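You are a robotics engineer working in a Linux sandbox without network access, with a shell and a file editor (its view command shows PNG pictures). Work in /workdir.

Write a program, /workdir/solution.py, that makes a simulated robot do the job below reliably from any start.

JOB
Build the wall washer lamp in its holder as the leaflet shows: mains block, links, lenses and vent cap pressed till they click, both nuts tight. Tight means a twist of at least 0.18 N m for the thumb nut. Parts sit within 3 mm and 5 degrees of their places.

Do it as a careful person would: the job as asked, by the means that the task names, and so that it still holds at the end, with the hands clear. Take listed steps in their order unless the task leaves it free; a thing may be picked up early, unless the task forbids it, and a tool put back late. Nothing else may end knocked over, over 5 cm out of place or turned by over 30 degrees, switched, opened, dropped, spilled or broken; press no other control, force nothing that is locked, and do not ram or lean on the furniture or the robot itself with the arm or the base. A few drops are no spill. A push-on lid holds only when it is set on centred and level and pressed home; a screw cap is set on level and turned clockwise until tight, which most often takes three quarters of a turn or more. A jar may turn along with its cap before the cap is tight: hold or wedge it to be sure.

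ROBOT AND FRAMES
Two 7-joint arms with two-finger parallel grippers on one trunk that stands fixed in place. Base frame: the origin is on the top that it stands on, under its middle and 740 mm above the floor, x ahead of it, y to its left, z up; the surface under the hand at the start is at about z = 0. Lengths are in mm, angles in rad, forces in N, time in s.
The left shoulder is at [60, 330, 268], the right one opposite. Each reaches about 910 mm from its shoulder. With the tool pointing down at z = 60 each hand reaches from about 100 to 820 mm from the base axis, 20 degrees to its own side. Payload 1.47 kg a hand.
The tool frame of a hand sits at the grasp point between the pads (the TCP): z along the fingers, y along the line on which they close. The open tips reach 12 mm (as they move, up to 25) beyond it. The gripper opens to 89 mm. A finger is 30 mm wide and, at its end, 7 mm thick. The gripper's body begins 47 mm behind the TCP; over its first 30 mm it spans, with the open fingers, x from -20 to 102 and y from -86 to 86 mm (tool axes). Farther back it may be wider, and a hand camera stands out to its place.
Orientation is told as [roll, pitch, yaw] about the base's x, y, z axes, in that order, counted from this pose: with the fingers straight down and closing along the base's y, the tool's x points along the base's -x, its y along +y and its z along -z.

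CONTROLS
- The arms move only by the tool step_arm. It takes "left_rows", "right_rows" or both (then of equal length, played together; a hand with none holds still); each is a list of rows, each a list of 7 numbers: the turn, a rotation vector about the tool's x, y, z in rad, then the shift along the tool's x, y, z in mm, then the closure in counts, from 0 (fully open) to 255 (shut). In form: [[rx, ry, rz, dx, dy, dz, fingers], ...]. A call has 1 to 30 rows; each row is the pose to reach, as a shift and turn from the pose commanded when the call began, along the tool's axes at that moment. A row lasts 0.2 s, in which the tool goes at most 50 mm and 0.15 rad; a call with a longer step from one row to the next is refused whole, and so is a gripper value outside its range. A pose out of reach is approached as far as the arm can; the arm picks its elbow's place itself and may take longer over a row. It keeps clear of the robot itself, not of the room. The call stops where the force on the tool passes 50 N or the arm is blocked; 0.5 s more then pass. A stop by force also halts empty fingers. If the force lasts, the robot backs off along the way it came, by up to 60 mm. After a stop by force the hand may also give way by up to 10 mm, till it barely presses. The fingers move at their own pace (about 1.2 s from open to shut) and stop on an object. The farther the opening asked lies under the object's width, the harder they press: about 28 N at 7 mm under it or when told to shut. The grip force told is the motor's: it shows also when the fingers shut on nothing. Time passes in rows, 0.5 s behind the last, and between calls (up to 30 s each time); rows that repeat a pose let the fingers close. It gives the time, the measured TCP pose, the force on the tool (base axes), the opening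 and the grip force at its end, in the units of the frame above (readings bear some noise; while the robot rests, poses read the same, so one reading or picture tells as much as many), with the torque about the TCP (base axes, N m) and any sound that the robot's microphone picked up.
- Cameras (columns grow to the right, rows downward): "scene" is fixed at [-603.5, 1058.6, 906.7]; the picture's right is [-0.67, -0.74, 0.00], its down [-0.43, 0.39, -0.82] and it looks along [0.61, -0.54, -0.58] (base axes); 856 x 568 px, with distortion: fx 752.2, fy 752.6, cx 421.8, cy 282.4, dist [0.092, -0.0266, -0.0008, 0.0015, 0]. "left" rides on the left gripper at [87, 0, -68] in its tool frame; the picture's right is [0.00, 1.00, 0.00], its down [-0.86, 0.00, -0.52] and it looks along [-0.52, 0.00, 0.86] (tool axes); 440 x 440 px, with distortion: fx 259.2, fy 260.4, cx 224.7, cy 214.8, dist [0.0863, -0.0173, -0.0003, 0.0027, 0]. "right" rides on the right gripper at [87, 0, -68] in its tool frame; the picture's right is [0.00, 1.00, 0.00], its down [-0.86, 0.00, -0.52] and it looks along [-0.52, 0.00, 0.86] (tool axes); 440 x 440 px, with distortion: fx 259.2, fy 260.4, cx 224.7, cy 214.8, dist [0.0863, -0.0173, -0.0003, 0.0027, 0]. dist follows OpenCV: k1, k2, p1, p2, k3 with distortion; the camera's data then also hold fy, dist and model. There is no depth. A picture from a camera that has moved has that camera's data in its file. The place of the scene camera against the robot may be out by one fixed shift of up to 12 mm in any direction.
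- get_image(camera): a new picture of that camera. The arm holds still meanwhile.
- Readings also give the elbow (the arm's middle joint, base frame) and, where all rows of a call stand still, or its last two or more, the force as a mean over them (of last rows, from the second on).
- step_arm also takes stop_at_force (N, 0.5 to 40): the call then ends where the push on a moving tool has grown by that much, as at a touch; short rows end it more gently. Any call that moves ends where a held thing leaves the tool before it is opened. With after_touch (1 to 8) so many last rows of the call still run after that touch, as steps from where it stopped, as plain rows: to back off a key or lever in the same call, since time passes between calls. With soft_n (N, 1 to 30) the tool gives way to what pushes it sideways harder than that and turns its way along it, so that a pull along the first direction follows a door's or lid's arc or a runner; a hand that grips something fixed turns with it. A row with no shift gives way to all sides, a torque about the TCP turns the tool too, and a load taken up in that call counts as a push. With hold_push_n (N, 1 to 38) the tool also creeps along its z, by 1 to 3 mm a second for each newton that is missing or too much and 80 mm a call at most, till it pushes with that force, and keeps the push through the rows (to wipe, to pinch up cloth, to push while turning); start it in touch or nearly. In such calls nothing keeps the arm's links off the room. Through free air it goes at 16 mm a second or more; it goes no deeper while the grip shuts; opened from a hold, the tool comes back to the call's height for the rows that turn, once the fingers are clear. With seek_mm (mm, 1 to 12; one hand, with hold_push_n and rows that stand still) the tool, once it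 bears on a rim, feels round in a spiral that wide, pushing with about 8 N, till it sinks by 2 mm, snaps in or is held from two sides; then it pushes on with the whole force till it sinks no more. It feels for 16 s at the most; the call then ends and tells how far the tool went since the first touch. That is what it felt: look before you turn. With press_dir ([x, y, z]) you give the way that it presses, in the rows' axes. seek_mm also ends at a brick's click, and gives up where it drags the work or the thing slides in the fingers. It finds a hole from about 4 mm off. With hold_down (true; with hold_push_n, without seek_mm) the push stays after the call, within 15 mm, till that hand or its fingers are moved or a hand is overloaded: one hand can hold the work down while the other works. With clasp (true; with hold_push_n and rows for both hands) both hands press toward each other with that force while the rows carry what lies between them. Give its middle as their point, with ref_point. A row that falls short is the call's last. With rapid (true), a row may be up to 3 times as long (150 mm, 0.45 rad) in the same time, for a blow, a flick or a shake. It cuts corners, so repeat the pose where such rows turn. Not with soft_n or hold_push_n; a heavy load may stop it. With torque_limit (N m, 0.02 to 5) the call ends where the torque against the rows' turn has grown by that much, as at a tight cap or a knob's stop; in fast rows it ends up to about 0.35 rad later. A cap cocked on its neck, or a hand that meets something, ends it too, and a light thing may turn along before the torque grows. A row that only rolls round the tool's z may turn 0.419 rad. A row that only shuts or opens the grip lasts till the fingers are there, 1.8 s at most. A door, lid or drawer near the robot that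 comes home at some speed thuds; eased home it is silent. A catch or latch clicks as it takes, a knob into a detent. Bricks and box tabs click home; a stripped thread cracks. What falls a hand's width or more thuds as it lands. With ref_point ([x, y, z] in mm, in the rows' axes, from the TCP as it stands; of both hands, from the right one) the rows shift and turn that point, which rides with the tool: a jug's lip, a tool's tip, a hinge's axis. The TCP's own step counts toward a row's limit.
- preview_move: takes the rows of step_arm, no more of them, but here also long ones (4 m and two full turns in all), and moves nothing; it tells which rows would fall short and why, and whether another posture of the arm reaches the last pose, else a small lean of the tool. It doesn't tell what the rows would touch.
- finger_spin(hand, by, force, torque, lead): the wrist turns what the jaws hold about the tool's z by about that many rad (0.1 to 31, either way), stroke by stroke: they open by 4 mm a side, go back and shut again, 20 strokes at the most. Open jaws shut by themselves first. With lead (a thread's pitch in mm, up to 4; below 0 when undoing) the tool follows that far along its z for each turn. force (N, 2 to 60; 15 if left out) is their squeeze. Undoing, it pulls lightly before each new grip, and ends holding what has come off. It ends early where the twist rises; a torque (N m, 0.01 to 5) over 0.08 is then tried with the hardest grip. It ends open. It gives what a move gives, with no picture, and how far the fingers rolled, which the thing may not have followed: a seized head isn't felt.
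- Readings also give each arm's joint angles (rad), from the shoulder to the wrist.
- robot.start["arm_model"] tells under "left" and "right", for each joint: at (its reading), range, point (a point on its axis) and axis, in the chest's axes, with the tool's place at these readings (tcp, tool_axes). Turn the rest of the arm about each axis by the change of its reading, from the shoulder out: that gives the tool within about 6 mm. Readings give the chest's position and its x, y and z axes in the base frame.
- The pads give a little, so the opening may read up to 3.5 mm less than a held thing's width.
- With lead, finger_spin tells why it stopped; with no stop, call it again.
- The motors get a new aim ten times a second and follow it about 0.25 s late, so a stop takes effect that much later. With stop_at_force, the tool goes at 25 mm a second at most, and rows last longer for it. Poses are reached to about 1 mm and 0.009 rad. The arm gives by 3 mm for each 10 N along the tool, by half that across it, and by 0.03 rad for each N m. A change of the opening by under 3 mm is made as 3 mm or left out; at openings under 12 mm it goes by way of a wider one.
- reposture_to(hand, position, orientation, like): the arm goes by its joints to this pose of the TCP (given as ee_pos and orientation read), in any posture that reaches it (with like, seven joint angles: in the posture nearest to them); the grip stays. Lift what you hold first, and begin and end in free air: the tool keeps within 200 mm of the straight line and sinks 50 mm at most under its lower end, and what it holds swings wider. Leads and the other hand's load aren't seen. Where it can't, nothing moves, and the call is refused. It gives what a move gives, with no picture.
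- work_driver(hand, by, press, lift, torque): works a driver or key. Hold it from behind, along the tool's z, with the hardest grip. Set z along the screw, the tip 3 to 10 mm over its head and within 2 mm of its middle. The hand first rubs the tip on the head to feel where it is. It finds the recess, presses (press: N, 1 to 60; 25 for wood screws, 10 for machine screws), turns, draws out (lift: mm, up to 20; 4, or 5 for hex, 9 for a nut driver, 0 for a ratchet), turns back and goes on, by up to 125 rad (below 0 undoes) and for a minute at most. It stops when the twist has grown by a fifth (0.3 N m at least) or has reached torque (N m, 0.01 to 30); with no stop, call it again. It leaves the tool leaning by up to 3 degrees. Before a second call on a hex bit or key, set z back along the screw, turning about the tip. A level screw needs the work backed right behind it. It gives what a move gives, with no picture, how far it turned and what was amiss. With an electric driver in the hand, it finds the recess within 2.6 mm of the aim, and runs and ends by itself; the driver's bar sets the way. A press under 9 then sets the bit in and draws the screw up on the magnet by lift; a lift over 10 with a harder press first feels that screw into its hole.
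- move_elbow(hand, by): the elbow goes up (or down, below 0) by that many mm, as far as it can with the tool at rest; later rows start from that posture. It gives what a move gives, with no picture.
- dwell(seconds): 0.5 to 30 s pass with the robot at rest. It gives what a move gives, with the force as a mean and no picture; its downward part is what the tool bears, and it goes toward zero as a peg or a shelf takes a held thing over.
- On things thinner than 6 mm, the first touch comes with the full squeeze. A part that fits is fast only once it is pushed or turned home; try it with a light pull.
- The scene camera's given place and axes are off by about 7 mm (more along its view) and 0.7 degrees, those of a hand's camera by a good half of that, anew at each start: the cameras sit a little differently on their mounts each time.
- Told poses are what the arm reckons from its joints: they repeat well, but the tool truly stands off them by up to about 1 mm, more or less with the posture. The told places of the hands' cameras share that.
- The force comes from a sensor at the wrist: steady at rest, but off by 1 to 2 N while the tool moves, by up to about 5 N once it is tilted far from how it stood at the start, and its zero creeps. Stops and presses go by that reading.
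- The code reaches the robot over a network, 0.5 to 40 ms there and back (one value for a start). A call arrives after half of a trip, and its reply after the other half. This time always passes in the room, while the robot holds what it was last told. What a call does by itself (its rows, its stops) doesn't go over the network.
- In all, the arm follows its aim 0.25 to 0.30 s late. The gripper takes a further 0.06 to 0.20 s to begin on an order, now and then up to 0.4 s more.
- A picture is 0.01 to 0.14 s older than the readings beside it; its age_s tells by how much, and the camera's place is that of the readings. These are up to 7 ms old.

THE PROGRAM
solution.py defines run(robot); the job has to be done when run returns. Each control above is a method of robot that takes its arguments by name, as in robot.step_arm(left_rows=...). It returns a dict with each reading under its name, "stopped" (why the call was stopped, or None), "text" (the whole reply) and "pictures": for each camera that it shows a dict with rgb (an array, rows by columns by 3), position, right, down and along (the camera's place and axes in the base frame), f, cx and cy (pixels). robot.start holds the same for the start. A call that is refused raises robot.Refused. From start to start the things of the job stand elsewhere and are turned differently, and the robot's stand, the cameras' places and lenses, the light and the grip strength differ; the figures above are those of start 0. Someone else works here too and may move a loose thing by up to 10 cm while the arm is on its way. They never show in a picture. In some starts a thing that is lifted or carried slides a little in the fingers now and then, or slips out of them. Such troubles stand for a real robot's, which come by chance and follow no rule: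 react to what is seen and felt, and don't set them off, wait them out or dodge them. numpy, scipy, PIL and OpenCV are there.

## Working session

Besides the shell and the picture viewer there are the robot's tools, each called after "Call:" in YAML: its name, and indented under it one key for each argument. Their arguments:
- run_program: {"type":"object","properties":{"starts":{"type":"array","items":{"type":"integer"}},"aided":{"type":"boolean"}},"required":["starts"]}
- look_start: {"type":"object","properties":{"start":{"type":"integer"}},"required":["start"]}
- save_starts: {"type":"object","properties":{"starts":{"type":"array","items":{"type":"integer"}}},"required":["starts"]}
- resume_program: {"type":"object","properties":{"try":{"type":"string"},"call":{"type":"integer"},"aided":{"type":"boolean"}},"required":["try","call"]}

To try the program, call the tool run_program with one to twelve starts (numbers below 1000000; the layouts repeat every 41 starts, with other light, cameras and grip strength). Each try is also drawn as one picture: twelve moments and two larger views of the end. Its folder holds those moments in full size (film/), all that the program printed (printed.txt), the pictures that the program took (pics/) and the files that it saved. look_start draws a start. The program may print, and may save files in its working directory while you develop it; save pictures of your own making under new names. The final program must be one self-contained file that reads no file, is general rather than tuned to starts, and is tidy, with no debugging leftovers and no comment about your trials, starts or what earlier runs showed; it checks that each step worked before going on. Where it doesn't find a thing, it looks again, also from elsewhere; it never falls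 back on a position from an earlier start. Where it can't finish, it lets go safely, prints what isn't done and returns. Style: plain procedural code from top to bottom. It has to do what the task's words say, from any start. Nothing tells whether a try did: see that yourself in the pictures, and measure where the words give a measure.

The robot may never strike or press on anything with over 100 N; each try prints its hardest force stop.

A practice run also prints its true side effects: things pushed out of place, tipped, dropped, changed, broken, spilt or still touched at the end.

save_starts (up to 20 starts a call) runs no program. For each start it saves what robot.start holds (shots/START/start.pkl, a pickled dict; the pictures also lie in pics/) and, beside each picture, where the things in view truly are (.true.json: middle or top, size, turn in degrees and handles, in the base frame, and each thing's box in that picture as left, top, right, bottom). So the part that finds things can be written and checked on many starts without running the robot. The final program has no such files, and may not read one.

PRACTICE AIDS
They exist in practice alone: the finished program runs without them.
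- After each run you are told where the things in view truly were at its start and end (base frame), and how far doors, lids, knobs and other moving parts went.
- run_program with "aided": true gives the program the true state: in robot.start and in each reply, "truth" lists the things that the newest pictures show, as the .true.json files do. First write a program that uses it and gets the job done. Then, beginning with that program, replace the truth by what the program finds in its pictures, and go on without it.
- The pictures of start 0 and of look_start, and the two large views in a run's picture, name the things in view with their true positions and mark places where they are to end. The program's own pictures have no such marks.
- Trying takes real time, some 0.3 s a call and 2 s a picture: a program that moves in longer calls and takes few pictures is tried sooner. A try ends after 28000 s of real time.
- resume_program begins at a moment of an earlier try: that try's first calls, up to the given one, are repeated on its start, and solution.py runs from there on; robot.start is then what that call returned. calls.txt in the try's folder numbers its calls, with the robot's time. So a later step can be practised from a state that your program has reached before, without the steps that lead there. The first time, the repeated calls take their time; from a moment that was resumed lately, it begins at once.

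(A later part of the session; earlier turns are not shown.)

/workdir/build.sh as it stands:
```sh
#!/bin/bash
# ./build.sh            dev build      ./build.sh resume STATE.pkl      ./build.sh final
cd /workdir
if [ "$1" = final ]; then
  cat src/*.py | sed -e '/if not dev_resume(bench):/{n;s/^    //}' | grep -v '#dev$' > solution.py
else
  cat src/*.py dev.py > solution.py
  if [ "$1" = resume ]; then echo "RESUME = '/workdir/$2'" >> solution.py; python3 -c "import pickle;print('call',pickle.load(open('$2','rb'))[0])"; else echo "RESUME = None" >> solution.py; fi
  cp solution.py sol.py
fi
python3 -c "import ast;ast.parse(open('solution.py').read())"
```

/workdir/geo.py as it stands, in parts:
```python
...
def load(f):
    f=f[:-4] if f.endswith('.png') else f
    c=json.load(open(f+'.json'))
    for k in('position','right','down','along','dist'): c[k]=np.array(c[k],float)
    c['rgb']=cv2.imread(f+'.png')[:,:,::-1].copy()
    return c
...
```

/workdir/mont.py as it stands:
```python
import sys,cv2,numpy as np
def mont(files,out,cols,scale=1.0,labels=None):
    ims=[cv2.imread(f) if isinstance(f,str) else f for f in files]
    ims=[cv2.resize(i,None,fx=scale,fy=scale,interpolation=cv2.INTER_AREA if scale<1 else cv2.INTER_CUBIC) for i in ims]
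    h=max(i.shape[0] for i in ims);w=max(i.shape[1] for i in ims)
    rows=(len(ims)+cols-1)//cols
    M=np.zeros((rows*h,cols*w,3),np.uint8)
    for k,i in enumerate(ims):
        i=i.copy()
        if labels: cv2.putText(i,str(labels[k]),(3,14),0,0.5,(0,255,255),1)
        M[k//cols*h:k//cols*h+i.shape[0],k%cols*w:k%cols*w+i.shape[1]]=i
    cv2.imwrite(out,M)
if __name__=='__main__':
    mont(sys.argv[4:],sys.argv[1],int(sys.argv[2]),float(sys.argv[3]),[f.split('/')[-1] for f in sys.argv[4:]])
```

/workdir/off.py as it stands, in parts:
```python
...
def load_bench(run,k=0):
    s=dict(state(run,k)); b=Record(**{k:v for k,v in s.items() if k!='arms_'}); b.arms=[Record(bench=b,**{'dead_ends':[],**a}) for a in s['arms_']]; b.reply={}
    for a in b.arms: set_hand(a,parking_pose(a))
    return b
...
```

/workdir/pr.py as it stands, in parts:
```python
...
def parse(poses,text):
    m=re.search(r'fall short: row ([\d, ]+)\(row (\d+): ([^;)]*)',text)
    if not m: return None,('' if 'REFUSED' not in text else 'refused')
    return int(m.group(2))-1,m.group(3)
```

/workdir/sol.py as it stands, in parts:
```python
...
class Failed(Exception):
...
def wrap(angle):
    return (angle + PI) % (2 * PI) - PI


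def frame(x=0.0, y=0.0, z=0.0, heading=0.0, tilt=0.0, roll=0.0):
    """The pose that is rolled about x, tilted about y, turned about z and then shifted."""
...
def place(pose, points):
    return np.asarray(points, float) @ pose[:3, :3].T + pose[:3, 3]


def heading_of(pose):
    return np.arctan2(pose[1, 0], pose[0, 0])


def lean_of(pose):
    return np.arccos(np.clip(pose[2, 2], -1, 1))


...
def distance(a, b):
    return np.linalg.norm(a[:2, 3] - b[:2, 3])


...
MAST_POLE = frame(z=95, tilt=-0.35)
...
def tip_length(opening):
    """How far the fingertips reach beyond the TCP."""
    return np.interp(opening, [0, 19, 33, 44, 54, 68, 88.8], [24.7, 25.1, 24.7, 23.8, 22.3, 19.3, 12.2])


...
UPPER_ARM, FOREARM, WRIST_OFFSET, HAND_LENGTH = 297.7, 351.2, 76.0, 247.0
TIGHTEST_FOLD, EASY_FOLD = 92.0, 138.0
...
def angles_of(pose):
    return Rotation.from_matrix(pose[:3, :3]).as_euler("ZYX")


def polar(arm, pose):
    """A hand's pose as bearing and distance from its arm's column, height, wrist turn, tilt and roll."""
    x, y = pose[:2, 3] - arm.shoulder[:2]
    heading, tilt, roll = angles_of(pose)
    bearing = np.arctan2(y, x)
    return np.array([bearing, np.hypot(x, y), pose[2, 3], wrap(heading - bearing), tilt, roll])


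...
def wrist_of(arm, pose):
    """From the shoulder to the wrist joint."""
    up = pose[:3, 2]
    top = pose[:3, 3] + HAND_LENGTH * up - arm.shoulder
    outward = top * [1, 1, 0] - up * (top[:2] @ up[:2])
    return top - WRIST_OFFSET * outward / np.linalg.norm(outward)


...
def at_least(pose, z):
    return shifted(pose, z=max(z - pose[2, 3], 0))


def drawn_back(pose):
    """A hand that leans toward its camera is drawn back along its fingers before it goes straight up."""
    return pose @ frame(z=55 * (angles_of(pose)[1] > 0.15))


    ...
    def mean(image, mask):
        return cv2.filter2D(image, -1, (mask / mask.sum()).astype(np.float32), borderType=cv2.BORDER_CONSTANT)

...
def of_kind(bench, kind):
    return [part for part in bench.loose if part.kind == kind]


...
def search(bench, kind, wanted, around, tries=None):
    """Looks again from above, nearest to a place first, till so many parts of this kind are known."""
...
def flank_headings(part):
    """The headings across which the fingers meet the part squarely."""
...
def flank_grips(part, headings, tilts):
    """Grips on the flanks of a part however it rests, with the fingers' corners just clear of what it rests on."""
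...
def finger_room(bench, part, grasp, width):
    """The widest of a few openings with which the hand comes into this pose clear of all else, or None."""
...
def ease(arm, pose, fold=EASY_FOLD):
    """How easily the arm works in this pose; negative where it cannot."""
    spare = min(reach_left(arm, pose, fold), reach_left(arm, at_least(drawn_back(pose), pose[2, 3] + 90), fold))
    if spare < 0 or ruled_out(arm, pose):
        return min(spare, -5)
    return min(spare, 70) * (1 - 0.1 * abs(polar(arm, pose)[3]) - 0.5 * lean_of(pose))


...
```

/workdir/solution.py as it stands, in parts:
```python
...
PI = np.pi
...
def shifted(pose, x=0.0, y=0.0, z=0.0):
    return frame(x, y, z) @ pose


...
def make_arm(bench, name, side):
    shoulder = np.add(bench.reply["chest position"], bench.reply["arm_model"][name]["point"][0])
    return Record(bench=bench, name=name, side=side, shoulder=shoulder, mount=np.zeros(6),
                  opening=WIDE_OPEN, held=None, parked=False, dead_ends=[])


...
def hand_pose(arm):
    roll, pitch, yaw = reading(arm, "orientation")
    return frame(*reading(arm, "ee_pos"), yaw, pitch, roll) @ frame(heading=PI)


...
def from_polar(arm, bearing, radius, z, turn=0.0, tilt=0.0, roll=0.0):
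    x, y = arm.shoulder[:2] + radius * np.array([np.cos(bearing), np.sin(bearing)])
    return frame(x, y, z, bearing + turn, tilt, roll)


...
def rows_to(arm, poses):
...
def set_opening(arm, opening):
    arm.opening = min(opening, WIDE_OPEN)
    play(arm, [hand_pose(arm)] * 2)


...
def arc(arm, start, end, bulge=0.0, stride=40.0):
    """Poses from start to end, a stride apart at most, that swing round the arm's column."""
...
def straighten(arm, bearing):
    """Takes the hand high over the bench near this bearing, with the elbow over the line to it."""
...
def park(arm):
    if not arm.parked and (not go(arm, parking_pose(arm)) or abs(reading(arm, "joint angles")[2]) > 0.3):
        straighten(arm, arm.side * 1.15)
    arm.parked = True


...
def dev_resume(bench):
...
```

```bash
cd /workdir && for s in 32 34 35 4; do echo "#### $s"; grep -nE "loose|relay|preview|TROUBLE|straighten|looked|search" runs/027_start$s/log.txt | tail -n 22 | cut -c1-330; done; cat t11.py off.py
```

```text
#### 32
57:254 378 TROUBLE the green module is out of reach
58:257 382 search green module 1 1 ()
59:257 382 TROUBLE the green module is out of reach
60:260 385 search green module 1 1 ()
61:260 385 TROUBLE the green module is out of reach
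62:263 389 search green module 1 1 ()
63:263 389 TROUBLE the green module is out of reach
64:266 393 search green module 1 1 ()
65:266 393 TROUBLE the green module is out of reach
66:269 397 search green module 1 1 ()
67:269 397 TROUBLE the green module is out of reach
68:272 401 search green module 1 1 ()
69:272 401 TROUBLE the green module is out of reach
70:275 405 search green module 1 1 ()
71:275 405 TROUBLE the green module is out of reach
72:278 408 search green module 1 1 ()
73:278 408 TROUBLE the green module is out of reach
74:281 413 search green module 1 1 ()
75:281 413 TROUBLE the green module is out of reach
76:284 416 search green module 1 1 ()
77:284 416 TROUBLE the green module is out of reach
78:284 416 TROUBLE FINAL the green module is out of reach
#### 34
57:241 335 TROUBLE the green module is out of reach
58:244 338 search green module 1 1 ()
59:244 338 TROUBLE the green module is out of reach
60:247 341 search green module 1 1 ()
61:247 341 TROUBLE the green module is out of reach
62:250 345 search green module 1 1 ()
63:250 345 TROUBLE the green module is out of reach
64:253 349 search green module 1 1 ()
65:253 349 TROUBLE the green module is out of reach
66:256 352 search green module 1 1 ()
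67:256 352 TROUBLE the green module is out of reach
68:259 356 search green module 1 1 ()
69:259 356 TROUBLE the green module is out of reach
70:262 359 search green module 1 1 ()
71:262 359 TROUBLE the green module is out of reach
72:265 362 search green module 1 1 ()
73:265 362 TROUBLE the green module is out of reach
74:268 366 search green module 1 1 ()
75:268 366 TROUBLE the green module is out of reach
76:271 369 search green module 1 1 ()
77:271 369 TROUBLE the green module is out of reach
78:271 369 TROUBLE FINAL the green module is out of reach
#### 35
141:557 870 search link 1 2 ()
142:563 884 search link 1 2 ()
143:566 888 search link 1 2 ()
144:569 892 search link 1 2 ()
145:569 892 TROUBLE the link is out of reach
146:575 903 search link 1 2 ()
147:575 903 straighten right [ 0.3  -0.8   0.8   2.49  0.89  0.84 -0.65]
148:580 913 straighten right [-0.07 -0.82 -0.71  2.21 -0.49  1.6   0.53]
149:585 920 search link 1 2 ()
150:588 923 search link 1 2 ()
151:588 923 TROUBLE the link is out of reach
152:594 936 search link 1 2 ()
153:600 950 search link 1 2 ()
154:603 954 search link 1 2 ()
155:606 959 search link 1 2 ()
156:606 959 TROUBLE the link is out of reach
157:612 970 search link 1 2 ()
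158:618 984 search link 1 2 ()
159:621 988 search link 1 2 ()
160:624 992 search link 1 2 ()
161:624 992 TROUBLE the link is out of reach
162:624 992 TROUBLE FINAL the link is out of reach
#### 4
121:450 614 TROUBLE the link is out of reach
122:453 618 search link 1 1 ()
123:453 618 TROUBLE the link is out of reach
124:456 622 search link 1 1 ()
125:456 622 TROUBLE the link is out of reach
126:459 625 search link 1 1 ()
127:459 625 TROUBLE the link is out of reach
128:462 629 search link 1 1 ()
129:462 629 TROUBLE the link is out of reach
130:465 633 search link 1 1 ()
131:465 633 TROUBLE the link is out of reach
132:468 637 search link 1 1 ()
133:468 637 TROUBLE the link is out of reach
134:471 641 search link 1 1 ()
135:471 641 TROUBLE the link is out of reach
136:474 644 search link 1 1 ()
137:474 644 TROUBLE the link is out of reach
138:477 648 search link 1 1 ()
139:477 648 TROUBLE the link is out of reach
140:480 652 search link 1 1 ()
141:480 652 TROUBLE the link is out of reach
142:480 652 TROUBLE FINAL the link is out of reach
# offline planning at hard positions
from off import *
sol.note=lambda *a:None
HARD=[('lens',121,7,35),('link',113,264,128),('reflector',47,-147,0),('lens',75,-223,0),('lens',71,-95,0),('lens',2,101,0),('red module',47,537,145),('red module',104,43,-154),('red module',39,235,85),('nut',9,-200,0),('red module',30,571,-26),('lens',63,225,0),('reflector',91,-60,0),('driver',43,508,2),('link',147,364,-141),('lens',71,-67,0),('red module',162,359,116),('driver',111,28,124),('reflector',17,-231,0),('lens',99,35,0),('lens',93,21,0),('red module',103,41,-172),('lens',148,-284,0),('lens',14,-157,0),('nut',95,4,0),('red module',95,416,-175),('link',84,423,20),('link',56,207,22),('mains block',137,248,-86),('vent cap',10,-90,0),('vent cap',0,-260,0),('link',20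,410,45),('driver',60,105,30),('mains block',90,-10,45)]
if __name__=='__main__':
  for run in ('runs/025_start9','runs/025_start24'):
    b=load_bench(run,17); b.tall=robot_blocks(b.arms)+b.tall[5:]; print(run)
    for kind,x,y,yaw in HARD:
        t0=time.time(); p=Record(kind=kind,pose=frame(x,y,0,np.radians(yaw))); b.loose=[p]; seat=b.lamp@next(s for s in STEPS if s.kind==kind).seat
        plan=next(building_plans(b,p,seat),None); how='build'
        if plan is None:
            how='move'; plan=next((q for q in islice(moving_plans(b,p),6) if next(better_places(b,q,seat),None) is not None),None)
        if plan is None: print('  ',kind,x,y,'NO PLAN',len(list(moving_plans(b,p)))); continue
        a=plan.arm; g=plan.pose@plan.grip; vp=next(viewpoints(a,place(p.pose,[0,0,15]),heading_of(g)),None)
        set_hand(a,vp if vp is not None else parking_pose(a)); w=next(free_ways(a,g@frame(z=30)),None)
        if vp is None or w is None or (run.endswith('9') and plan.ease<30): print('  ',kind,x,y,how,a.name,'ease %.0f'%plan.ease,'r %.0f turn %.0f tilt %.0f'%(polar(a,g)[1],*np.degrees(polar(a,g)[3:5])),'NOVIEW' if vp is None else 'view %.0f'%vp[2,3],'NOWAY' if w is None else '','%.1fs'%(time.time()-t0))
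from vt import *
def load_bench(run,k=0):
    s=dict(state(run,k)); b=Record(**{k:v for k,v in s.items() if k!='arms_'}); b.arms=[Record(bench=b,**{'dead_ends':[],**a}) for a in s['arms_']]; b.reply={}
    for a in b.arms: set_hand(a,parking_pose(a))
    return b
def set_hand(a,pose):
    r=a.bench.reply; r[a.name+'_ee_pos']=pose[:3,3]; r[a.name+'_orientation']=angles_of(pose@frame(heading=PI))[::-1]; r[a.name+'_grip_width']=88.8
```

```bash
cd /workdir && cat > t12.py <<'EOF'
from off import *
sol.note=lambda *a:None
import sys
def why(arm,pose,fold=EASY_FOLD):
    wrist = wrist_of(arm, pose); span = np.linalg.norm(wrist)
    top, *tips = place(pose, [[0, 0, HAND_LENGTH], [0, 42, -12], [0, -42, -12]])
    column, other = arm.shoulder[:2], arm.shoulder[:2] * [1, -1]
    turn = wrap(heading_of(pose) - np.arctan2(*(pose[:2, 3] - column)[::-1]))
    line, posts = top[:2] - column, np.array([place(MAST_POLE, [0, 0, top[2] - 80])[:2], other]) - column
    apart = np.linalg.norm(posts - np.clip(posts @ line / (line @ line), 0, 1)[:, None] * line, axis=1) - [80, 195]
    feet = np.linalg.norm(np.array(tips)[:, None, :2] - [[0, 0], column, other], axis=2) - [71, 91, 150]
    return 'fold %.0f w %.0f turn %.0f apart %.0f feet %.0f'%(span-fold,np.hypot(*wrist[:2])-40,np.degrees(turn),apart.min(),2*feet.min())
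for run,k,kind,xy in (('runs/027_start32',3,'green module',(155,262)),('runs/027_start34',3,'green module',(166,277)),('runs/027_start35',6,'link',(107,226)),('runs/027_start4',7,'link',(113,264))):
    b=load_bench(run,k); p=min(of_kind(b,kind),key=lambda p:distance(p.pose,frame(*xy))); print('##',run,p.pose[:2,3],np.degrees(heading_of(p.pose)), b.lamp[:2,3])
    print([(q.kind,q.pose[:2,3].round()) for q in b.loose if 0<distance(q.pose,p.pose)<130])
    a=b.arms[0]
    seen=set()
    for pose,grip,w in flank_grips(p,flank_headings(p),(0,0.26,0.52,0.7)):
        g=pose@grip; key=(round(heading_of(g),2),round(lean_of(g),2))
        if key in seen: continue
        seen.add(key)
        if abs(polar(a,g)[3])<1.9: print('  w',round(w),'r %.0f tilt %.0f'%(polar(a,g)[1],np.degrees(lean_of(g))),why(a,g),'| up',why(a,at_least(drawn_back(g),g[2,3]+90))[:16],'ease %.0f'%ease(a,g),finger_room(b,p,g,w))
EOF
python3 t12.py; grep -nE "relay|preview|TROUBLE|straighten|looked" runs/027_start4/log.txt | sed -n 1,40p | tail -n 22 | cut -c1-300
```

```text
## runs/027_start32 [155.13 262.84] 148.85479132970067 [284.9   56.86]
[]
  w 42 r 116 tilt 0 fold -97 w 0 turn 4 apart 262 feet 60 | up fold -35 w 0 tur ease -97 58
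  w 42 r 121 tilt 15 fold -26 w 71 turn 4 apart 263 feet 62 | up fold 28 w 85 tur ease -26 58
  w 42 r 118 tilt 30 fold 37 w 134 turn 4 apart 260 feet 51 | up fold 89 w 162 tu ease 27 None
  w 42 r 121 tilt 40 fold 84 w 182 turn 4 apart 255 feet 54 | up fold 134 w 217 t ease 35 None
  w 50 r 116 tilt 0 fold -97 w 0 turn 94 apart 262 feet -33 | up fold -36 w 0 tur ease -97 None
  w 50 r 116 tilt 15 fold -83 w 15 turn 92 apart 272 feet -33 | up fold -22 w 22 tu ease -83 None
  w 50 r 116 tilt 30 fold -45 w 53 turn 94 apart 270 feet -31 | up fold 9 w 74 turn ease -45 None
  w 50 r 116 tilt 40 fold -7 w 90 turn 92 apart 267 feet -32 | up fold 40 w 120 tu ease -32 None
  w 50 r 116 tilt 0 fold -97 w 0 turn -86 apart 262 feet -33 | up fold -36 w 0 tur ease -97 None
  w 50 r 117 tilt 15 fold -74 w 23 turn -84 apart 195 feet -33 | up fold -15 w 32 tu ease -74 None
  w 50 r 116 tilt 30 fold -32 w 66 turn -85 apart 135 feet -34 | up fold 21 w 88 tur ease -34 None
  w 50 r 117 tilt 40 fold 6 w 104 turn -84 apart 90 feet -34 | up fold 54 w 135 tu ease -34 None
## runs/027_start34 [165.76 278.14] 40.75244389992682 [234.66   7.24]
[('link', array([183., 369.]))]
  w 50 r 118 tilt 0 fold -96 w 2 turn -23 apart 272 feet 35 | up fold -36 w 2 tur ease -96 66
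  w 50 r 121 tilt 15 fold -28 w 68 turn -22 apart 262 feet 37 | up fold 24 w 82 tur ease -28 None
  w 50 r 119 tilt 30 fold 33 w 130 turn -23 apart 252 feet 25 | up fold 84 w 157 tu ease 17 None
  w 50 r 121 tilt 40 fold 79 w 177 turn -22 apart 243 feet 27 | up fold 129 w 212 t ease 17 None
  w 42 r 118 tilt 0 fold -96 w 2 turn 67 apart 272 feet -21 | up fold -35 w 2 tur ease -96 None
  w 42 r 119 tilt 15 fold -54 w 43 turn 65 apart 273 feet -19 | up fold 2 w 53 turn ease -54 58
  w 42 r 118 tilt 30 fold -5 w 93 turn 66 apart 270 feet -26 | up fold 47 w 117 tu ease -26 58
  w 42 r 120 tilt 40 fold 37 w 135 turn 65 apart 267 feet -24 | up fold 85 w 167 tu ease -24 58
## runs/027_start35 [106.14 228.12] 67.08080225018618 [234.85   7.56]
[]
  w 20 r 112 tilt 0 fold -102 w -4 turn 43 apart 206 feet -4 | up fold -36 w -4 tu ease -102 36
  w 20 r 115 tilt 15 fold -42 w 54 turn 41 apart 228 feet -1 | up fold 14 w 67 tur ease -42 36
  w 20 r 119 tilt 30 fold 22 w 120 turn 40 apart 242 feet 1 | up fold 74 w 146 tu ease 1 None
  w 20 r 121 tilt 40 fold 67 w 165 turn 39 apart 243 feet 3 | up fold 116 w 199 t ease 2 None
  w 16 r 112 tilt 0 fold -102 w -4 turn -47 apart 206 feet -10 | up fold -36 w -4 tu ease -102 32
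  w 16 r 115 tilt 15 fold -45 w 52 turn -46 apart 139 feet -8 | up fold 12 w 64 tur ease -45 32
  w 16 r 118 tilt 30 fold 18 w 116 turn -44 apart 74 feet -5 | up fold 71 w 142 tu ease -5 32
  w 16 r 120 tilt 40 fold 62 w 160 turn -43 apart 33 feet -3 | up fold 112 w 194 t ease -5 None
## runs/027_start4 [112.2  263.11] 128.06320838691084 [284.65  57.31]
[]
  w 20 r 85 tilt 0 fold -128 w -31 turn 90 apart 238 feet -96 | up fold -42 w -31 t ease -128 None
  w 20 r 85 tilt 15 fold -102 w -6 turn 87 apart 273 feet -96 | up fold -26 w 3 tur ease -102 None
  w 20 r 85 tilt 30 fold -50 w 48 turn 84 apart 270 feet -96 | up fold 12 w 72 tur ease -96 None
  w 20 r 86 tilt 40 fold -8 w 89 turn 82 apart 267 feet -96 | up fold 45 w 122 tu ease -96 None
  w 16 r 85 tilt 0 fold -128 w -31 turn 0 apart 238 feet 7 | up fold -42 w -31 t ease -128 None
  w 16 r 89 tilt 15 fold -56 w 39 turn 0 apart 223 feet 10 | up fold 6 w 54 turn ease -56 32
  w 16 r 94 tilt 30 fold 13 w 111 turn 0 apart 215 feet 12 | up fold 68 w 138 tu ease 9 32
  w 16 r 96 tilt 40 fold 59 w 157 turn 0 apart 208 feet 14 | up fold 112 w 193 t ease 9 32
  w 20 r 85 tilt 0 fold -128 w -31 turn -90 apart 238 feet -96 | up fold -42 w -31 t ease -128 None
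  w 20 r 85 tilt 15 fold -102 w -6 turn -87 apart 173 feet -96 | up fold -25 w 4 tur ease -102 None
  w 20 r 85 tilt 30 fold -49 w 48 turn -84 apart 113 feet -96 | up fold 12 w 72 tur ease -96 None
  w 20 r 86 tilt 40 fold -8 w 90 turn -82 apart 80 feet -96 | up fold 45 w 123 tu ease -96 None
100:420 583 preview [-0.91 91.75 30.68  0.01  0.52  0.  ] left hand would fall short: row 18 (row 18: the arm would meet the robot's body; short by 26.0 mm and 0.0 rad; no clear posture reaches the last pose from here)
101:421 583 preview [-0.91 91.75 30.68  0.01  0.52  0.  ] left hand would fall short: row 18 (row 18: the arm would meet the robot's body; short by 26.0 mm and 0.0 rad; no clear posture reaches the last pose from here)
102:422 583 preview [-0.91 91.75 30.68  0.01  0.52  0.  ] left hand would fall short: row 21 (row 21: the arm would meet the robot's body; short by 26.0 mm and 0.0 rad; no clear posture reaches the last pose from here)
103:423 583 preview [-0.91 91.75 30.68  0.01  0.52  0.  ] left hand would fall short: row 18 (row 18: the arm would meet the robot's body; short by 26.0 mm and 0.0 rad; no clear posture reaches the last pose from here)
104:424 583 preview [-0.91 91.75 30.68  0.01  0.52  0.  ] left hand would fall short: row 18 (row 18: the arm would meet the robot's body; short by 26.0 mm and 0.0 rad; no clear posture reaches the last pose from here)
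105:424 583 straighten left [ 0.84 -1.06  0.43  2.78  0.38  1.39  1.38]
106:428 588 preview [-0.91 91.75 30.68  0.01  0.52  0.  ] left hand would fall short: row 15 (row 15: the arm would meet the robot's body; short by 24.0 mm and 0.0 rad; no clear posture reaches the last pose from here)
107:429 588 preview [-0.91 91.75 30.68  0.01  0.52  0.  ] left hand would fall short: row 19 (row 19: the arm would meet the robot's body; short by 24.0 mm and 0.0 rad; no clear posture reaches the last pose from here)
108:430 588 preview [-0.91 91.75 30.68  0.01  0.52  0.  ] left hand would fall short: row 19 (row 19: the arm would meet the robot's body; short by 24.0 mm and 0.0 rad; no clear posture reaches the last pose from here)
109:431 588 preview [-0.91 91.75 30.68  0.01  0.52  0.  ] left hand would fall short: row 15 (row 15: the arm would meet the robot's body; short by 24.0 mm and 0.0 rad; no clear posture reaches the last pose from here)
110:432 588 preview [-0.91 91.75 30.68  0.01  0.52  0.  ] left hand would fall short: row 15 (row 15: the arm would meet the robot's body; short by 24.0 mm and 0.0 rad; no clear posture reaches the last pose from here)
111:432 588 TROUBLE the left hand has no free way
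112:432 588 TROUBLE the link is out of reach
113:434 592 straighten left [-0.16 -0.76 -0.67  2.22 -0.44  1.57  0.48]
115:441 602 TROUBLE the link is out of reach
117:444 606 TROUBLE the link is out of reach
119:447 610 TROUBLE the link is out of reach
121:450 614 TROUBLE the link is out of reach
123:453 618 TROUBLE the link is out of reach
125:456 622 TROUBLE the link is out of reach
127:459 625 TROUBLE the link is out of reach
129:462 629 TROUBLE the link is out of reach
```

```bash
cd /workdir && ls runs/*/probes.pkl; cat pr.py; python3 pr.py 2>&1 | head -70; python3 -c "
import pickle,numpy as np
s=pickle.load(open('shots/0/start.pkl','rb'))
m=s['arm_model']['left']
for k,v in m.items(): print(k,np.round(v,2).tolist())
"
```

```text
runs/026_start10/probes.pkl
from vt import *
import collections
O=pickle.load(open(sys.argv[1] if len(sys.argv)>1 else 'runs/026_start10/probes.pkl','rb')) if False else None
def parse(poses,text):
    m=re.search(r'fall short: row ([\d, ]+)\(row (\d+): ([^;)]*)',text)
    if not m: return None,('' if 'REFUSED' not in text else 'refused')
    return int(m.group(2))-1,m.group(3)
at [-0.8, -0.53, 0.36, 2.23, 0.18, 1.42, 2.63]
range [[-3.05, 3.05], [-2.02, 2.06], [-3.05, 3.05], [-0.05, 3.16], [-3.05, 3.05], [-1.66, 3.11], [-3.05, 3.05]]
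point [[60.0, 330.0, 0.0], [60.0, 330.0, 0.0], [-43.2, 223.9, 252.9], [-0.4, 241.6, 277.8], [311.2, 401.8, 301.1], [311.2, 401.8, 301.1], [377.4, 439.2, 204.2]]
axis [[0.0, 0.0, -1.0], [-0.72, 0.7, 0.0], [0.35, 0.36, -0.86], [-0.46, 0.87, 0.18], [-0.86, -0.49, 0.15], [-0.49, 0.87, -0.0], [-0.0, -0.0, 1.0]]Traceback (most recent call last):
  File "<string>", line 5, in <module>
    for k,v in m.items(): print(k,np.round(v,2).tolist())
                                  ~~~~~~~~^^^^^
    return _wrapfunc(a, 'round', decimals=decimals, out=out)
    return _wrapit(obj, method, *args, **kwds)
    result = getattr(arr, method)(*args, **kwds)
numpy._core._exceptions._UFuncOutputCastingError: Cannot cast ufunc 'multiply' output from dtype('float64') to dtype('bool') with casting rule 'same_kind'
```

```bash
cd /workdir && cat > t13.py <<'EOF'
from vt import *
from pr import parse
O=pickle.load(open(sys.argv[1],'rb'))
for tag,op,poses,text in O:
    if tag[0]!='col': continue
    i,why=parse(poses,text)
    m=re.search(r'short by ([\d.]+)',text)
    print(tag[1:],op,None if i is None else '%.0f'%np.linalg.norm(poses[i][:2,3]-[60,330]),why[:40],m and m.group(1))
EOF
python3 t13.py runs/026_start10/probes.pkl | head -64
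```

```text
Traceback (most recent call last):
  File "/workdir/t13.py", line 3, in <module>
    O=pickle.load(open(sys.argv[1],'rb'))
                       ^^^
NameError: name 'sys' is not defined. Did you forget to import 'sys'?
```

```bash
cd /workdir && sed -i '1a import sys,re' t13.py && python3 t13.py runs/026_start10/probes.pkl | head -64
```

```text
(0, 0) 32 175 the arm would meet the robot's body 5.0
(0, 0.5) 32 175 the arm would meet the robot's body 4.0
(0, 1.0) 32 175 the arm would meet the robot's body 4.0
(0, 1.57) 32 175 the arm would meet the robot's body 5.0
(0, 2.2) 32 190 the arm would meet the robot's body 5.0
(0, -1.0) 32 175 the arm would meet the robot's body 5.0
(15, 0) 32 105 the arm would meet the robot's body 5.0
(15, 0.5) 32 109 the arm would meet the robot's body 5.0
(15, 1.0) 32 129 the arm would meet the robot's body 5.0
(15, 1.57) 32 160 the arm would meet the robot's body 5.0
(15, 2.2) 32 198 joint 4 at its end (1 is at the shoulder 7.0
(15, -1.0) 32 124 joint 4 at its end (1 is at the shoulder 5.0
(30, 0) 32 80 the arm would meet the robot's body 6.0
(30, 0.5) 32 107 the arm would meet the robot's body 4.0
(30, 1.0) 32 123 the arm would meet the robot's body 8.0
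(30, 1.57) 32 160 the arm would meet the robot's body 5.0
(30, 2.2) 32 205 joint 4 at its end (1 is at the shoulder 6.0
(30, -1.0) 32 118 the arm would meet the robot's body 6.0
(45, 0) 32 85 the arm would meet the robot's body 4.0
(45, 0.5) 32 111 the arm would meet the robot's body 4.0
(45, 1.0) 32 127 the arm would meet the robot's body 6.0
(45, 1.57) 32 155 the arm would meet the robot's body 3.0
(45, 2.2) 32 203 the arm would meet the robot's body 5.0
(45, -1.0) 32 122 the arm would meet the robot's body 5.0
(60, 0) 32 85 the arm would meet the robot's body 4.0
(60, 0.5) 32 110 the arm would meet the robot's body 61.0
(60, 1.0) 32 125 the arm would meet the robot's body 6.0
(60, 1.57) 32 145 the arm would meet the robot's body 7.0
(60, 2.2) 32 181 the arm would meet the robot's body 5.0
(60, -1.0) 32 120 the arm would meet the robot's body 6.0
(0, 0) 58 175 the arm would meet the robot's body 5.0
(0, 0.5) 58 175 the arm would meet the robot's body 4.0
(0, 1.0) 58 175 the arm would meet the robot's body 4.0
(0, 1.57) 58 175 the arm would meet the robot's body 5.0
(0, 2.2) 58 190 the arm would meet the robot's body 5.0
(0, -1.0) 58 175 the arm would meet the robot's body 5.0
(15, 0) 58 105 the arm would meet the robot's body 5.0
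(15, 0.5) 58 109 the arm would meet the robot's body 5.0
(15, 1.0) 58 129 the arm would meet the robot's body 5.0
(15, 1.57) 58 160 the arm would meet the robot's body 5.0
(15, 2.2) 58 198 joint 4 at its end (1 is at the shoulder 7.0
(15, -1.0) 58 124 joint 4 at its end (1 is at the shoulder 5.0
(30, 0) 58 80 the arm would meet the robot's body 6.0
(30, 0.5) 58 107 the arm would meet the robot's body 4.0
(30, 1.0) 58 123 the arm would meet the robot's body 8.0
(30, 1.57) 58 160 the arm would meet the robot's body 5.0
(30, 2.2) 58 205 joint 4 at its end (1 is at the shoulder 6.0
(30, -1.0) 58 118 the arm would meet the robot's body 6.0
(45, 0) 58 85 the arm would meet the robot's body 4.0
(45, 0.5) 58 111 the arm would meet the robot's body 4.0
(45, 1.0) 58 127 the arm would meet the robot's body 6.0
(45, 1.57) 58 155 the arm would meet the robot's body 3.0
(45, 2.2) 58 203 the arm would meet the robot's body 5.0
(45, -1.0) 58 122 the arm would meet the robot's body 5.0
(60, 0) 58 85 the arm would meet the robot's body 4.0
(60, 0.5) 58 110 the arm would meet the robot's body 61.0
(60, 1.0) 58 125 the arm would meet the robot's body 6.0
(60, 1.57) 58 145 the arm would meet the robot's body 7.0
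(60, 2.2) 58 181 the arm would meet the robot's body 5.0
(60, -1.0) 58 120 the arm would meet the robot's body 6.0
```

```bash
cd /workdir
cat > exp7.py <<'EOF'
def _run(robot):
    b = Record(robot=robot, reply=robot.start, heard="", lamp=None, loose=[], built=[], lost=None, searches=0)
    b.arms = [make_arm(b, "left", 1), make_arm(b, "right", -1)]
    dev_resume(b); L,R=b.arms
    park(R); park(L); out=[]
    def probe(arm,tag,a,c,z=130):
        here=hand_pose(arm); hi=shifted(a,z=z); pre=arc(arm,here,hi); pre=[pre[len(pre)//3],pre[2*len(pre)//3],hi]
        poses=pre+[shifted(a,*((c-a[:3,3])*t)) for t in np.linspace(0,1,26)]
        try: text=robot.preview_move(**rows_to(arm,poses))["text"]
        except robot.Refused as e: text='REFUSED '+str(e)
        out.append((tag,arm.opening,poses,text))
    straighten(L,-0.8)
    for op in (0,24,58):
        set_opening(L,op)
        for tilt in (15,22,30,45):
            for turn in (0,0.4,0.8,1.2,-0.4,-0.8,-1.2):
                r0=150+30*abs(turn)
                probe(L,('col',tilt,turn),from_polar(L,-0.8,r0,30,turn,np.radians(tilt)),from_polar(L,-0.8,r0-75,30)[:3,3])
        for tilt in (-15,-30,-45):
            for turn in (2.0,2.4,2.8,-2.0,-2.4,-2.8):
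                probe(L,('col',tilt,turn),from_polar(L,-0.8,200,30,turn,np.radians(tilt)),from_polar(L,-0.8,75,30)[:3,3])
        for az in (30,75):
            d=np.array([np.cos(np.radians(az)),np.sin(np.radians(az)),0])
            for tilt in (15,30,45):
                for dh in (-60,-30,0,30):
                    probe(L,('mast',az,tilt,dh),frame(*(135*d+[0,0,30]),np.radians(az+dh),np.radians(tilt)),60*d+[0,0,30])
    L.parked=False; set_opening(L,89); park(L); R.parked=False
    straighten(R,1.0)
    for op in (24,58):
        set_opening(R,op)
        for bearing in (-0.5,-1.1):
          for tilt in (0,15,30,45):
            for turn in (0,-0.5,-1.0,-1.57,0.5,1.0,1.57):
                for flip in (0,1):
                    a=from_polar(L,bearing,200,30,turn+PI*flip,np.radians(tilt)*(1-2*flip))
                    if abs(polar(R,a)[3])<2.7: probe(R,('other',bearing,tilt,turn,flip),a,from_polar(L,bearing,75,30)[:3,3])
    pickle.dump(out,open('probes.pkl','wb'))
EOF
./build.sh resume runs/027_start4/state_02.pkl && cat exp7.py >> solution.py
```

```text
call 196
```

Call:
resume_program:
  try: "027_start4"
  call: 196

```text
start 4: the program ran to its end; ended at 319 s after 418 calls; force stops 0; side effects: none; picture: runs/028_start4/film.png
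truly, at the start (base frame, mm): led driver middle [131.0, 147.0, 11.0], turned 19.0 degrees; led module middle [287.0, 527.0, 7.0], turned -106.0 degrees; reflector middle [77.0, -201.0, 10.0], turned 16.0 degrees; led module middle [357.0, 562.0, 7.0], turned 97.0 degrees; reflector middle [181.0, -66.0, 10.0], turned 26.0 degrees; led module middle [408.0, 362.0, 7.0], turned -170.0 degrees; reflector middle [293.0, -171.0, 10.0], turned 66.0 degrees; lamp cover middle [428.0, 133.0, 26.0], turned -77.0 degrees; mains block middle [549.0, 386.0, 9.0], turned 3.0 degrees; bridge link middle [192.0, 334.0, 7.0], turned -146.0 degrees; collimator lens middle [113.0, -29.0, 8.0], turned -104.0 degrees; bridge link middle [113.0, 264.0, 7.0], turned 128.0 degrees; collimator lens middle [617.0, -159.0, 8.0], turned -74.0 degrees; bridge link middle [375.0, 454.0, 7.0], turned 90.0 degrees; collimator lens middle [270.0, -257.0, 8.0], turned -83.0 degrees; thumb nut middle [119.0, 79.0, 9.0], turned 133.0 degrees
truly, at the end (base frame, mm): led driver middle [286.0, 181.0, 35.0], turned -91.0 degrees; led module middle [287.0, 527.0, 7.0], turned -106.0 degrees; reflector middle [77.0, -201.0, 10.0], turned 16.0 degrees; led module middle [357.0, 562.0, 7.0], turned 97.0 degrees; reflector middle [181.0, -66.0, 10.0], turned 26.0 degrees; led module middle [408.0, 362.0, 7.0], turned -170.0 degrees; reflector middle [293.0, -171.0, 10.0], turned 66.0 degrees; lamp cover middle [428.0, 133.0, 26.0], turned -77.0 degrees; mains block middle [286.0, 224.0, 33.0], turned -90.0 degrees; bridge link middle [192.0, 334.0, 7.0], turned -146.0 degrees; collimator lens middle [113.0, -29.0, 8.0], turned -104.0 degrees; collimator lens middle [617.0, -159.0, 8.0], turned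 -74.0 degrees; bridge link middle [375.0, 454.0, 7.0], turned 90.0 degrees; collimator lens middle [270.0, -257.0, 8.0], turned -83.0 degrees; thumb nut middle [119.0, 79.0, 9.0], turned 133.0 degrees; thumb nut middle [364.0, -267.0, 9.0], turned 144.0 degrees
```

```bash
cd /workdir && cat runs/028_start4/log.txt | tail -3 | cut -c1-200; cat > t13.py <<'EOF'
from vt import *
import sys,re,collections
from pr import parse
O=pickle.load(open(sys.argv[1],'rb'))
T=collections.defaultdict(list)
for tag,op,poses,text in O:
    i,why=parse(poses,text)
    c=[0,0] if tag[0]=='mast' else [60,330]
    code='' if 'body' in why else 'J' if 'joint' in why else 'A' if 'other arm' in why else '?' if why else ''
    if code=='?': print(why)
    v='-' if i is None else 'pre'+code if i<4 else '%.0f'%np.linalg.norm(poses[i][:2,3]-c)+code
    if tag[0]=='col': T[('col',op,tag[1])].append('%s:%s'%(tag[2],v))
    if tag[0]=='mast': T[('mast',op,tag[1],tag[2])].append('%s:%s'%(tag[3],v))
    if tag[0]=='other': T[('other',op,tag[1],tag[2],tag[4])].append('%s:%s'%(tag[3],v))
for k,v in T.items(): print(k,' '.join(v))
EOF
python3 t13.py runs/028_start4/probes.pkl
```

```text
422 306 straighten left [-0.19 -0.75 -0.65  2.22 -0.43  1.56  0.46]
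425 310 straighten right [-1.16 -0.54  0.01  2.25  0.    1.44 -0.  ]
614 318 end real 297
the arm is stretched
the arm is stretched
the arm is stretched
the arm is stretched
the arm is stretched
the arm is stretched
the arm is stretched
the arm is stretched
('col', 0, 15) 0:102J 0.4:108 0.8:120 1.2:141 -0.4:105 -0.8:117 -1.2:135
('col', 0, 22) 0:90 0.4:90 0.8:102 1.2:117 -0.4:90 -0.8:- -1.2:111
('col', 0, 30) 0:90 0.4:90 0.8:- 1.2:114 -0.4:90 -0.8:- -1.2:-
('col', 0, 45) 0:93 0.4:93 0.8:- 1.2:- -0.4:93 -0.8:- -1.2:-
('col', 0, -15) 2.0:150 2.4:135J 2.8:145 -2.0:135 -2.4:120 -2.8:140
('col', 0, -30) 2.0:105 2.4:105 2.8:115 -2.0:115 -2.4:100 -2.8:110
('col', 0, -45) 2.0:95 2.4:95 2.8:90 -2.0:105 -2.4:90 -2.8:90
('mast', 0, 30, 15) -60:63 -30:66 0:63 30:66
('mast', 0, 30, 30) -60:63 -30:66 0:66 30:66
('mast', 0, 30, 45) -60:66 -30:69 0:72 30:69
('mast', 0, 75, 15) -60:pre -30:preJ 0:pre 30:preJ
('mast', 0, 75, 30) -60:66 -30:pre 0:pre 30:preJ
('mast', 0, 75, 45) -60:66 -30:pre 0:pre 30:preJ
('col', 24, 15) 0:102J 0.4:108 0.8:120 1.2:141 -0.4:105 -0.8:117 -1.2:135
('col', 24, 22) 0:90 0.4:96 0.8:102 1.2:126 -0.4:90 -0.8:- -1.2:117
('col', 24, 30) 0:90 0.4:96 0.8:99 1.2:123 -0.4:93 -0.8:- -1.2:-
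('col', 24, 45) 0:93 0.4:99 0.8:99 1.2:114 -0.4:96 -0.8:99 -1.2:-
('col', 24, -15) 2.0:150 2.4:135J 2.8:145 -2.0:135 -2.4:120 -2.8:140
('col', 24, -30) 2.0:105 2.4:105 2.8:115 -2.0:120 -2.4:100 -2.8:110
('col', 24, -45) 2.0:100 2.4:105 2.8:95 -2.0:110 -2.4:100 -2.8:95
('mast', 24, 30, 15) -60:75 -30:72 0:63 30:72
('mast', 24, 30, 30) -60:75 -30:72 0:66 30:72
('mast', 24, 30, 45) -60:75 -30:75 0:69 30:78
('mast', 24, 75, 15) -60:pre -30:preJ 0:pre 30:preJ
('mast', 24, 75, 30) -60:75 -30:pre 0:pre 30:preJ
('mast', 24, 75, 45) -60:78 -30:pre 0:pre 30:preJ
('col', 58, 15) 0:105 0.4:108 0.8:120 1.2:141 -0.4:105 -0.8:117 -1.2:135
('col', 58, 22) 0:87 0.4:99 0.8:111 1.2:135 -0.4:90 -0.8:105 -1.2:117
('col', 58, 30) 0:87 0.4:102 0.8:111 1.2:129 -0.4:93 -0.8:105 -1.2:114
('col', 58, 45) 0:90 0.4:105 0.8:114 1.2:117 -0.4:96 -0.8:108 -1.2:114
('col', 58, -15) 2.0:150 2.4:135J 2.8:145 -2.0:135 -2.4:120 -2.8:140
('col', 58, -30) 2.0:115 2.4:105 2.8:115 -2.0:125 -2.4:110 -2.8:110
('col', 58, -45) 2.0:115 2.4:105 2.8:90 -2.0:115 -2.4:110 -2.8:100
('mast', 58, 30, 15) -60:87 -30:75 0:- 30:75
('mast', 58, 30, 30) -60:90 -30:75 0:- 30:78
('mast', 58, 30, 45) -60:90 -30:81 0:63 30:81
('mast', 58, 75, 15) -60:pre -30:preJ 0:pre 30:preJ
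('mast', 58, 75, 30) -60:90 -30:pre 0:pre 30:preJ
('mast', 58, 75, 45) -60:90 -30:pre 0:pre 30:preJ
('other', 24, -0.5, 0, 0) 0:175A -0.5:175A 0.5:175A 1.0:175A 1.57:175A
('other', 24, -0.5, 0, 1) 0:preA -0.5:preA -1.0:175A -1.57:175A 0.5:preA 1.0:175A
('other', 24, -0.5, 15, 0) 0:110A -0.5:110A 0.5:120A 1.0:130A 1.57:160A
('other', 24, -0.5, 15, 1) 0:preA -0.5:preA -1.0:125A -1.57:155A 0.5:preA 1.0:130A
('other', 24, -0.5, 30, 0) 0:95 -0.5:100 0.5:100 1.0:110 1.57:pre?
('other', 24, -0.5, 30, 1) 0:115 -0.5:115 -1.0:105 -1.57:135 0.5:110 1.0:110A
('other', 24, -0.5, 45, 0) 0:95 -0.5:100 0.5:105 1.0:pre? 1.57:pre?
('other', 24, -0.5, 45, 1) 0:100 -0.5:100 -1.0:105 -1.57:130 0.5:105 1.0:pre?
('other', 24, -1.1, 0, 0) 0:165A -1.57:160A 0.5:165A 1.0:165A 1.57:preA
('other', 24, -1.1, 0, 1) 0:preA -0.5:preA -1.0:165A -1.57:preA 0.5:160A 1.0:160A 1.57:160A
('other', 24, -1.1, 15, 0) 0:90A -1.57:130A 0.5:105A 1.0:130A 1.57:160A
('other', 24, -1.1, 15, 1) 0:140 -0.5:preA -1.0:110A -1.57:130A 0.5:130 1.0:125A 1.57:160A
('other', 24, -1.1, 30, 0) 0:85 -1.57:125 0.5:95 1.0:105 1.57:135
('other', 24, -1.1, 30, 1) 0:110 -0.5:110 -1.0:95 -1.57:125 0.5:105 1.0:105 1.57:140A
('other', 24, -1.1, 45, 0) 0:90 -1.57:120 0.5:95 1.0:100 1.57:135
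('other', 24, -1.1, 45, 1) 0:90 -0.5:90 -1.0:95 -1.57:120 0.5:95 1.0:100 1.57:135
('other', 58, -0.5, 0, 0) 0:175A -0.5:175A 0.5:175A 1.0:175A 1.57:175A
('other', 58, -0.5, 0, 1) 0:preA -0.5:preA -1.0:175A -1.57:175A 0.5:preA 1.0:175A
('other', 58, -0.5, 15, 0) 0:110A -0.5:110A 0.5:120A 1.0:130A 1.57:160A
('other', 58, -0.5, 15, 1) 0:preA -0.5:preA -1.0:125A -1.57:155A 0.5:preA 1.0:130A
('other', 58, -0.5, 30, 0) 0:90 -0.5:100 0.5:105 1.0:120 1.57:pre?
('other', 58, -0.5, 30, 1) 0:115 -0.5:115 -1.0:115 -1.57:150 0.5:110 1.0:120
('other', 58, -0.5, 45, 0) 0:95 -0.5:105 0.5:110 1.0:pre? 1.57:pre?
('other', 58, -0.5, 45, 1) 0:95 -0.5:105 -1.0:120 -1.57:140 0.5:110 1.0:pre?
('other', 58, -1.1, 0, 0) 0:165A -1.57:160A 0.5:165A 1.0:165A 1.57:preA
('other', 58, -1.1, 0, 1) 0:preA -0.5:preA -1.0:165A -1.57:preA 0.5:160A 1.0:160A 1.57:160A
('other', 58, -1.1, 15, 0) 0:90A -1.57:145 0.5:105A 1.0:130A 1.57:160A
('other', 58, -1.1, 15, 1) 0:140 -0.5:preA -1.0:110A -1.57:145 0.5:130 1.0:125A 1.57:160A
('other', 58, -1.1, 30, 0) 0:85 -1.57:135 0.5:100 1.0:110 1.57:145
('other', 58, -1.1, 30, 1) 0:110 -0.5:110 -1.0:105 -1.57:135 0.5:105 1.0:110 1.57:145A
('other', 58, -1.1, 45, 0) 0:90 -1.57:130 0.5:105 1.0:110 1.57:145
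('other', 58, -1.1, 45, 1) 0:90 -0.5:95 -1.0:110 -1.57:130 0.5:105 1.0:110 1.57:145
```

```bash
cd /workdir && cat > t14.py <<'EOF'
from vt import *
import sys,re,collections
from pr import parse
from scipy.optimize import least_squares
D=collections.defaultdict(list)
for f,force in (('runs/028_start4/probes.pkl',None),('runs/026_start10/probes.pkl',88.8)):
  for tag,op,poses,text in pickle.load(open(f,'rb')):
    i,why=parse(poses,text)
    if i is None or i<5 or 'body' not in why: continue
    mid=poses[i].copy(); mid[:3,3]=(poses[i][:3,3]+poses[i-1][:3,3])/2
    op=force or op; tilt=angles_of(mid)[1]
    if tag[0]=='mast':
        if tag[1]<=50 and tilt>0.2: D['mast'].append((mid,op,tag))
    elif tag[0]=='col' and tag[1]>=30 and abs(tag[2])<=1.0 or tag[0]=='col' and tag[1]==-45 or tag[0]=='other' and (tag[2]==45 or tag[2]==30 and tag[4]==0): D['col'].append((mid,op,tag))
for name,c in (('mast',[0,0]),('col',[60,330])):
    def res(v,box):
        out=[]
        for pose,op,tag in D[name]:
            p=place(pose,[[0,s*(op/2+v[0]),-tip_length(op)+v[1]] for s in (1,-1)])[:,:2]-c
            if box: q=np.maximum(abs(p)-abs(v[3:5]),0); out.append(np.linalg.norm(q,axis=1).min()-v[2])
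            else: out.append(np.linalg.norm(p-v[3:5],axis=1).min()-v[2])
        return np.array(out)
    for box in (0,1):
        f=least_squares(res,[4,10,60,10,10],args=(box,),loss='soft_l1'); r=f.fun
        print(name,box,len(r),f.x.round(1),'std %.1f max %.1f min %.1f'%(r.std(),r.max(),r.min()), [(D[name][k][1:],round(r[k])) for k in np.argsort(-abs(r))[:4]])
EOF
python3 t14.py
```

```text
mast 0 72 [  0.5  11.9  79.2 -13.5  -5.4] std 12.6 max 104.9 min -3.9 [((88.8, ('mast', 50, 45, 0)), 105), ((88.8, ('mast', 50, 30, -60)), 7), ((88.8, ('mast', 50, 30, -30)), 7), ((88.8, ('mast', 50, 45, -30)), 7)]
mast 1 72 [ 0.  10.8 57.3  7.7  4.1] std 12.9 max 106.4 min -5.5 [((88.8, ('mast', 50, 45, 0)), 106), ((88.8, ('mast', 25, 30, 30)), 6), ((88.8, ('mast', 50, 30, -60)), 6), ((88.8, ('mast', 25, 45, 30)), 6)]
col 0 123 [  3.8  32.6 168.9 -40.5  59.4] std 6.7 max 24.7 min -10.3 [((24, ('other', -1.1, 45, 1.57, 1)), 25), ((24, ('other', -1.1, 45, 1.57, 0)), 25), ((24, ('other', -1.1, 30, 1.57, 0)), 25), ((58, ('other', -1.1, 45, 1.57, 1)), 18)]
col 1 123 [ 2.9 30.  88.5 15.2  0. ] std 7.2 max 27.8 min -7.7 [((24, ('other', -1.1, 30, 1.57, 0)), 28), ((24, ('other', -1.1, 45, 1.57, 0)), 28), ((24, ('other', -1.1, 45, 1.57, 1)), 28), ((58, ('other', -1.1, 30, 1.57, 0)), 21)]
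```

```bash
cd /workdir && cat >> t14.py <<'EOF'
print()
D['mast']=[d for d in D['mast'] if d[2]!=('mast',50,45,0)]
for name,c in (('mast',[0,0]),('col',[60,330])):
    def res(v):
        out=[]
        for pose,op,tag in D[name]:
            p=place(pose,[[0,s*(op/2+v[0]),-tip_length(op)+v[1]] for s in (1,-1)])[:,:2]-c-v[3:5]
            q=place(pose,[[0,s*(v[5]+v[7]*op/2),v[6]] for s in (1,-1)])[:,:2]-c-v[3:5]
            out.append(min(np.linalg.norm(p,axis=1).min(),np.linalg.norm(q,axis=1).min())-v[2])
        return np.r_[out,0.05*v[3:5]]
    f=least_squares(res,[4,10,85,0,0,40,50,0.5],loss='soft_l1'); r=f.fun[:-2]
    print(name,len(r),f.x.round(1),'std %.1f max %.1f min %.1f'%(r.std(),r.max(),r.min()), [(D[name][k][1:],round(r[k])) for k in np.argsort(-abs(r))[:6]])
    for v in ([3,12,66 if name=='mast' else 88,0,0,38,45,0.5],):
        r=res(np.array(v))[:-2]; print(v,'mean %.1f std %.1f max %.1f min %.1f'%(r.mean(),r.std(),r.max(),r.min()))
EOF
python3 t14.py | tail -4
```

```text
mast 71 [  0.6  12.2  75.4  -9.4  -4.6  16.   64.4 -25.2] std 3.0 max 7.1 min -4.0 [((88.8, ('mast', 50, 30, -60)), 7), ((88.8, ('mast', 0, 30, 30)), 7), ((88.8, ('mast', 0, 45, 30)), 7), ((88.8, ('mast', 50, 30, -30)), 7), ((88.8, ('mast', 50, 45, -30)), 7), ((88.8, ('mast', 25, 30, 30)), 5)]
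[3, 12, 66, 0, 0, 38, 45, 0.5] mean -2.4 std 5.1 max 5.6 min -18.6
col 123 [ 2.6  7.2 84.  11.6  9.5 51.4 50.6  0.6] std 2.4 max 6.1 min -4.7 [((88.8, ('col', 45, 0.5)), 6), ((88.8, ('col', 45, 0.5)), 6), ((88.8, ('col', 45, -1.0)), 5), ((88.8, ('col', 45, -1.0)), 5), ((0, ('col', -45, 2.0)), 5), ((24, ('col', -45, 2.4)), 5)]
[3, 12, 88, 0, 0, 38, 45, 0.5] mean 1.1 std 5.3 max 12.3 min -10.2
```

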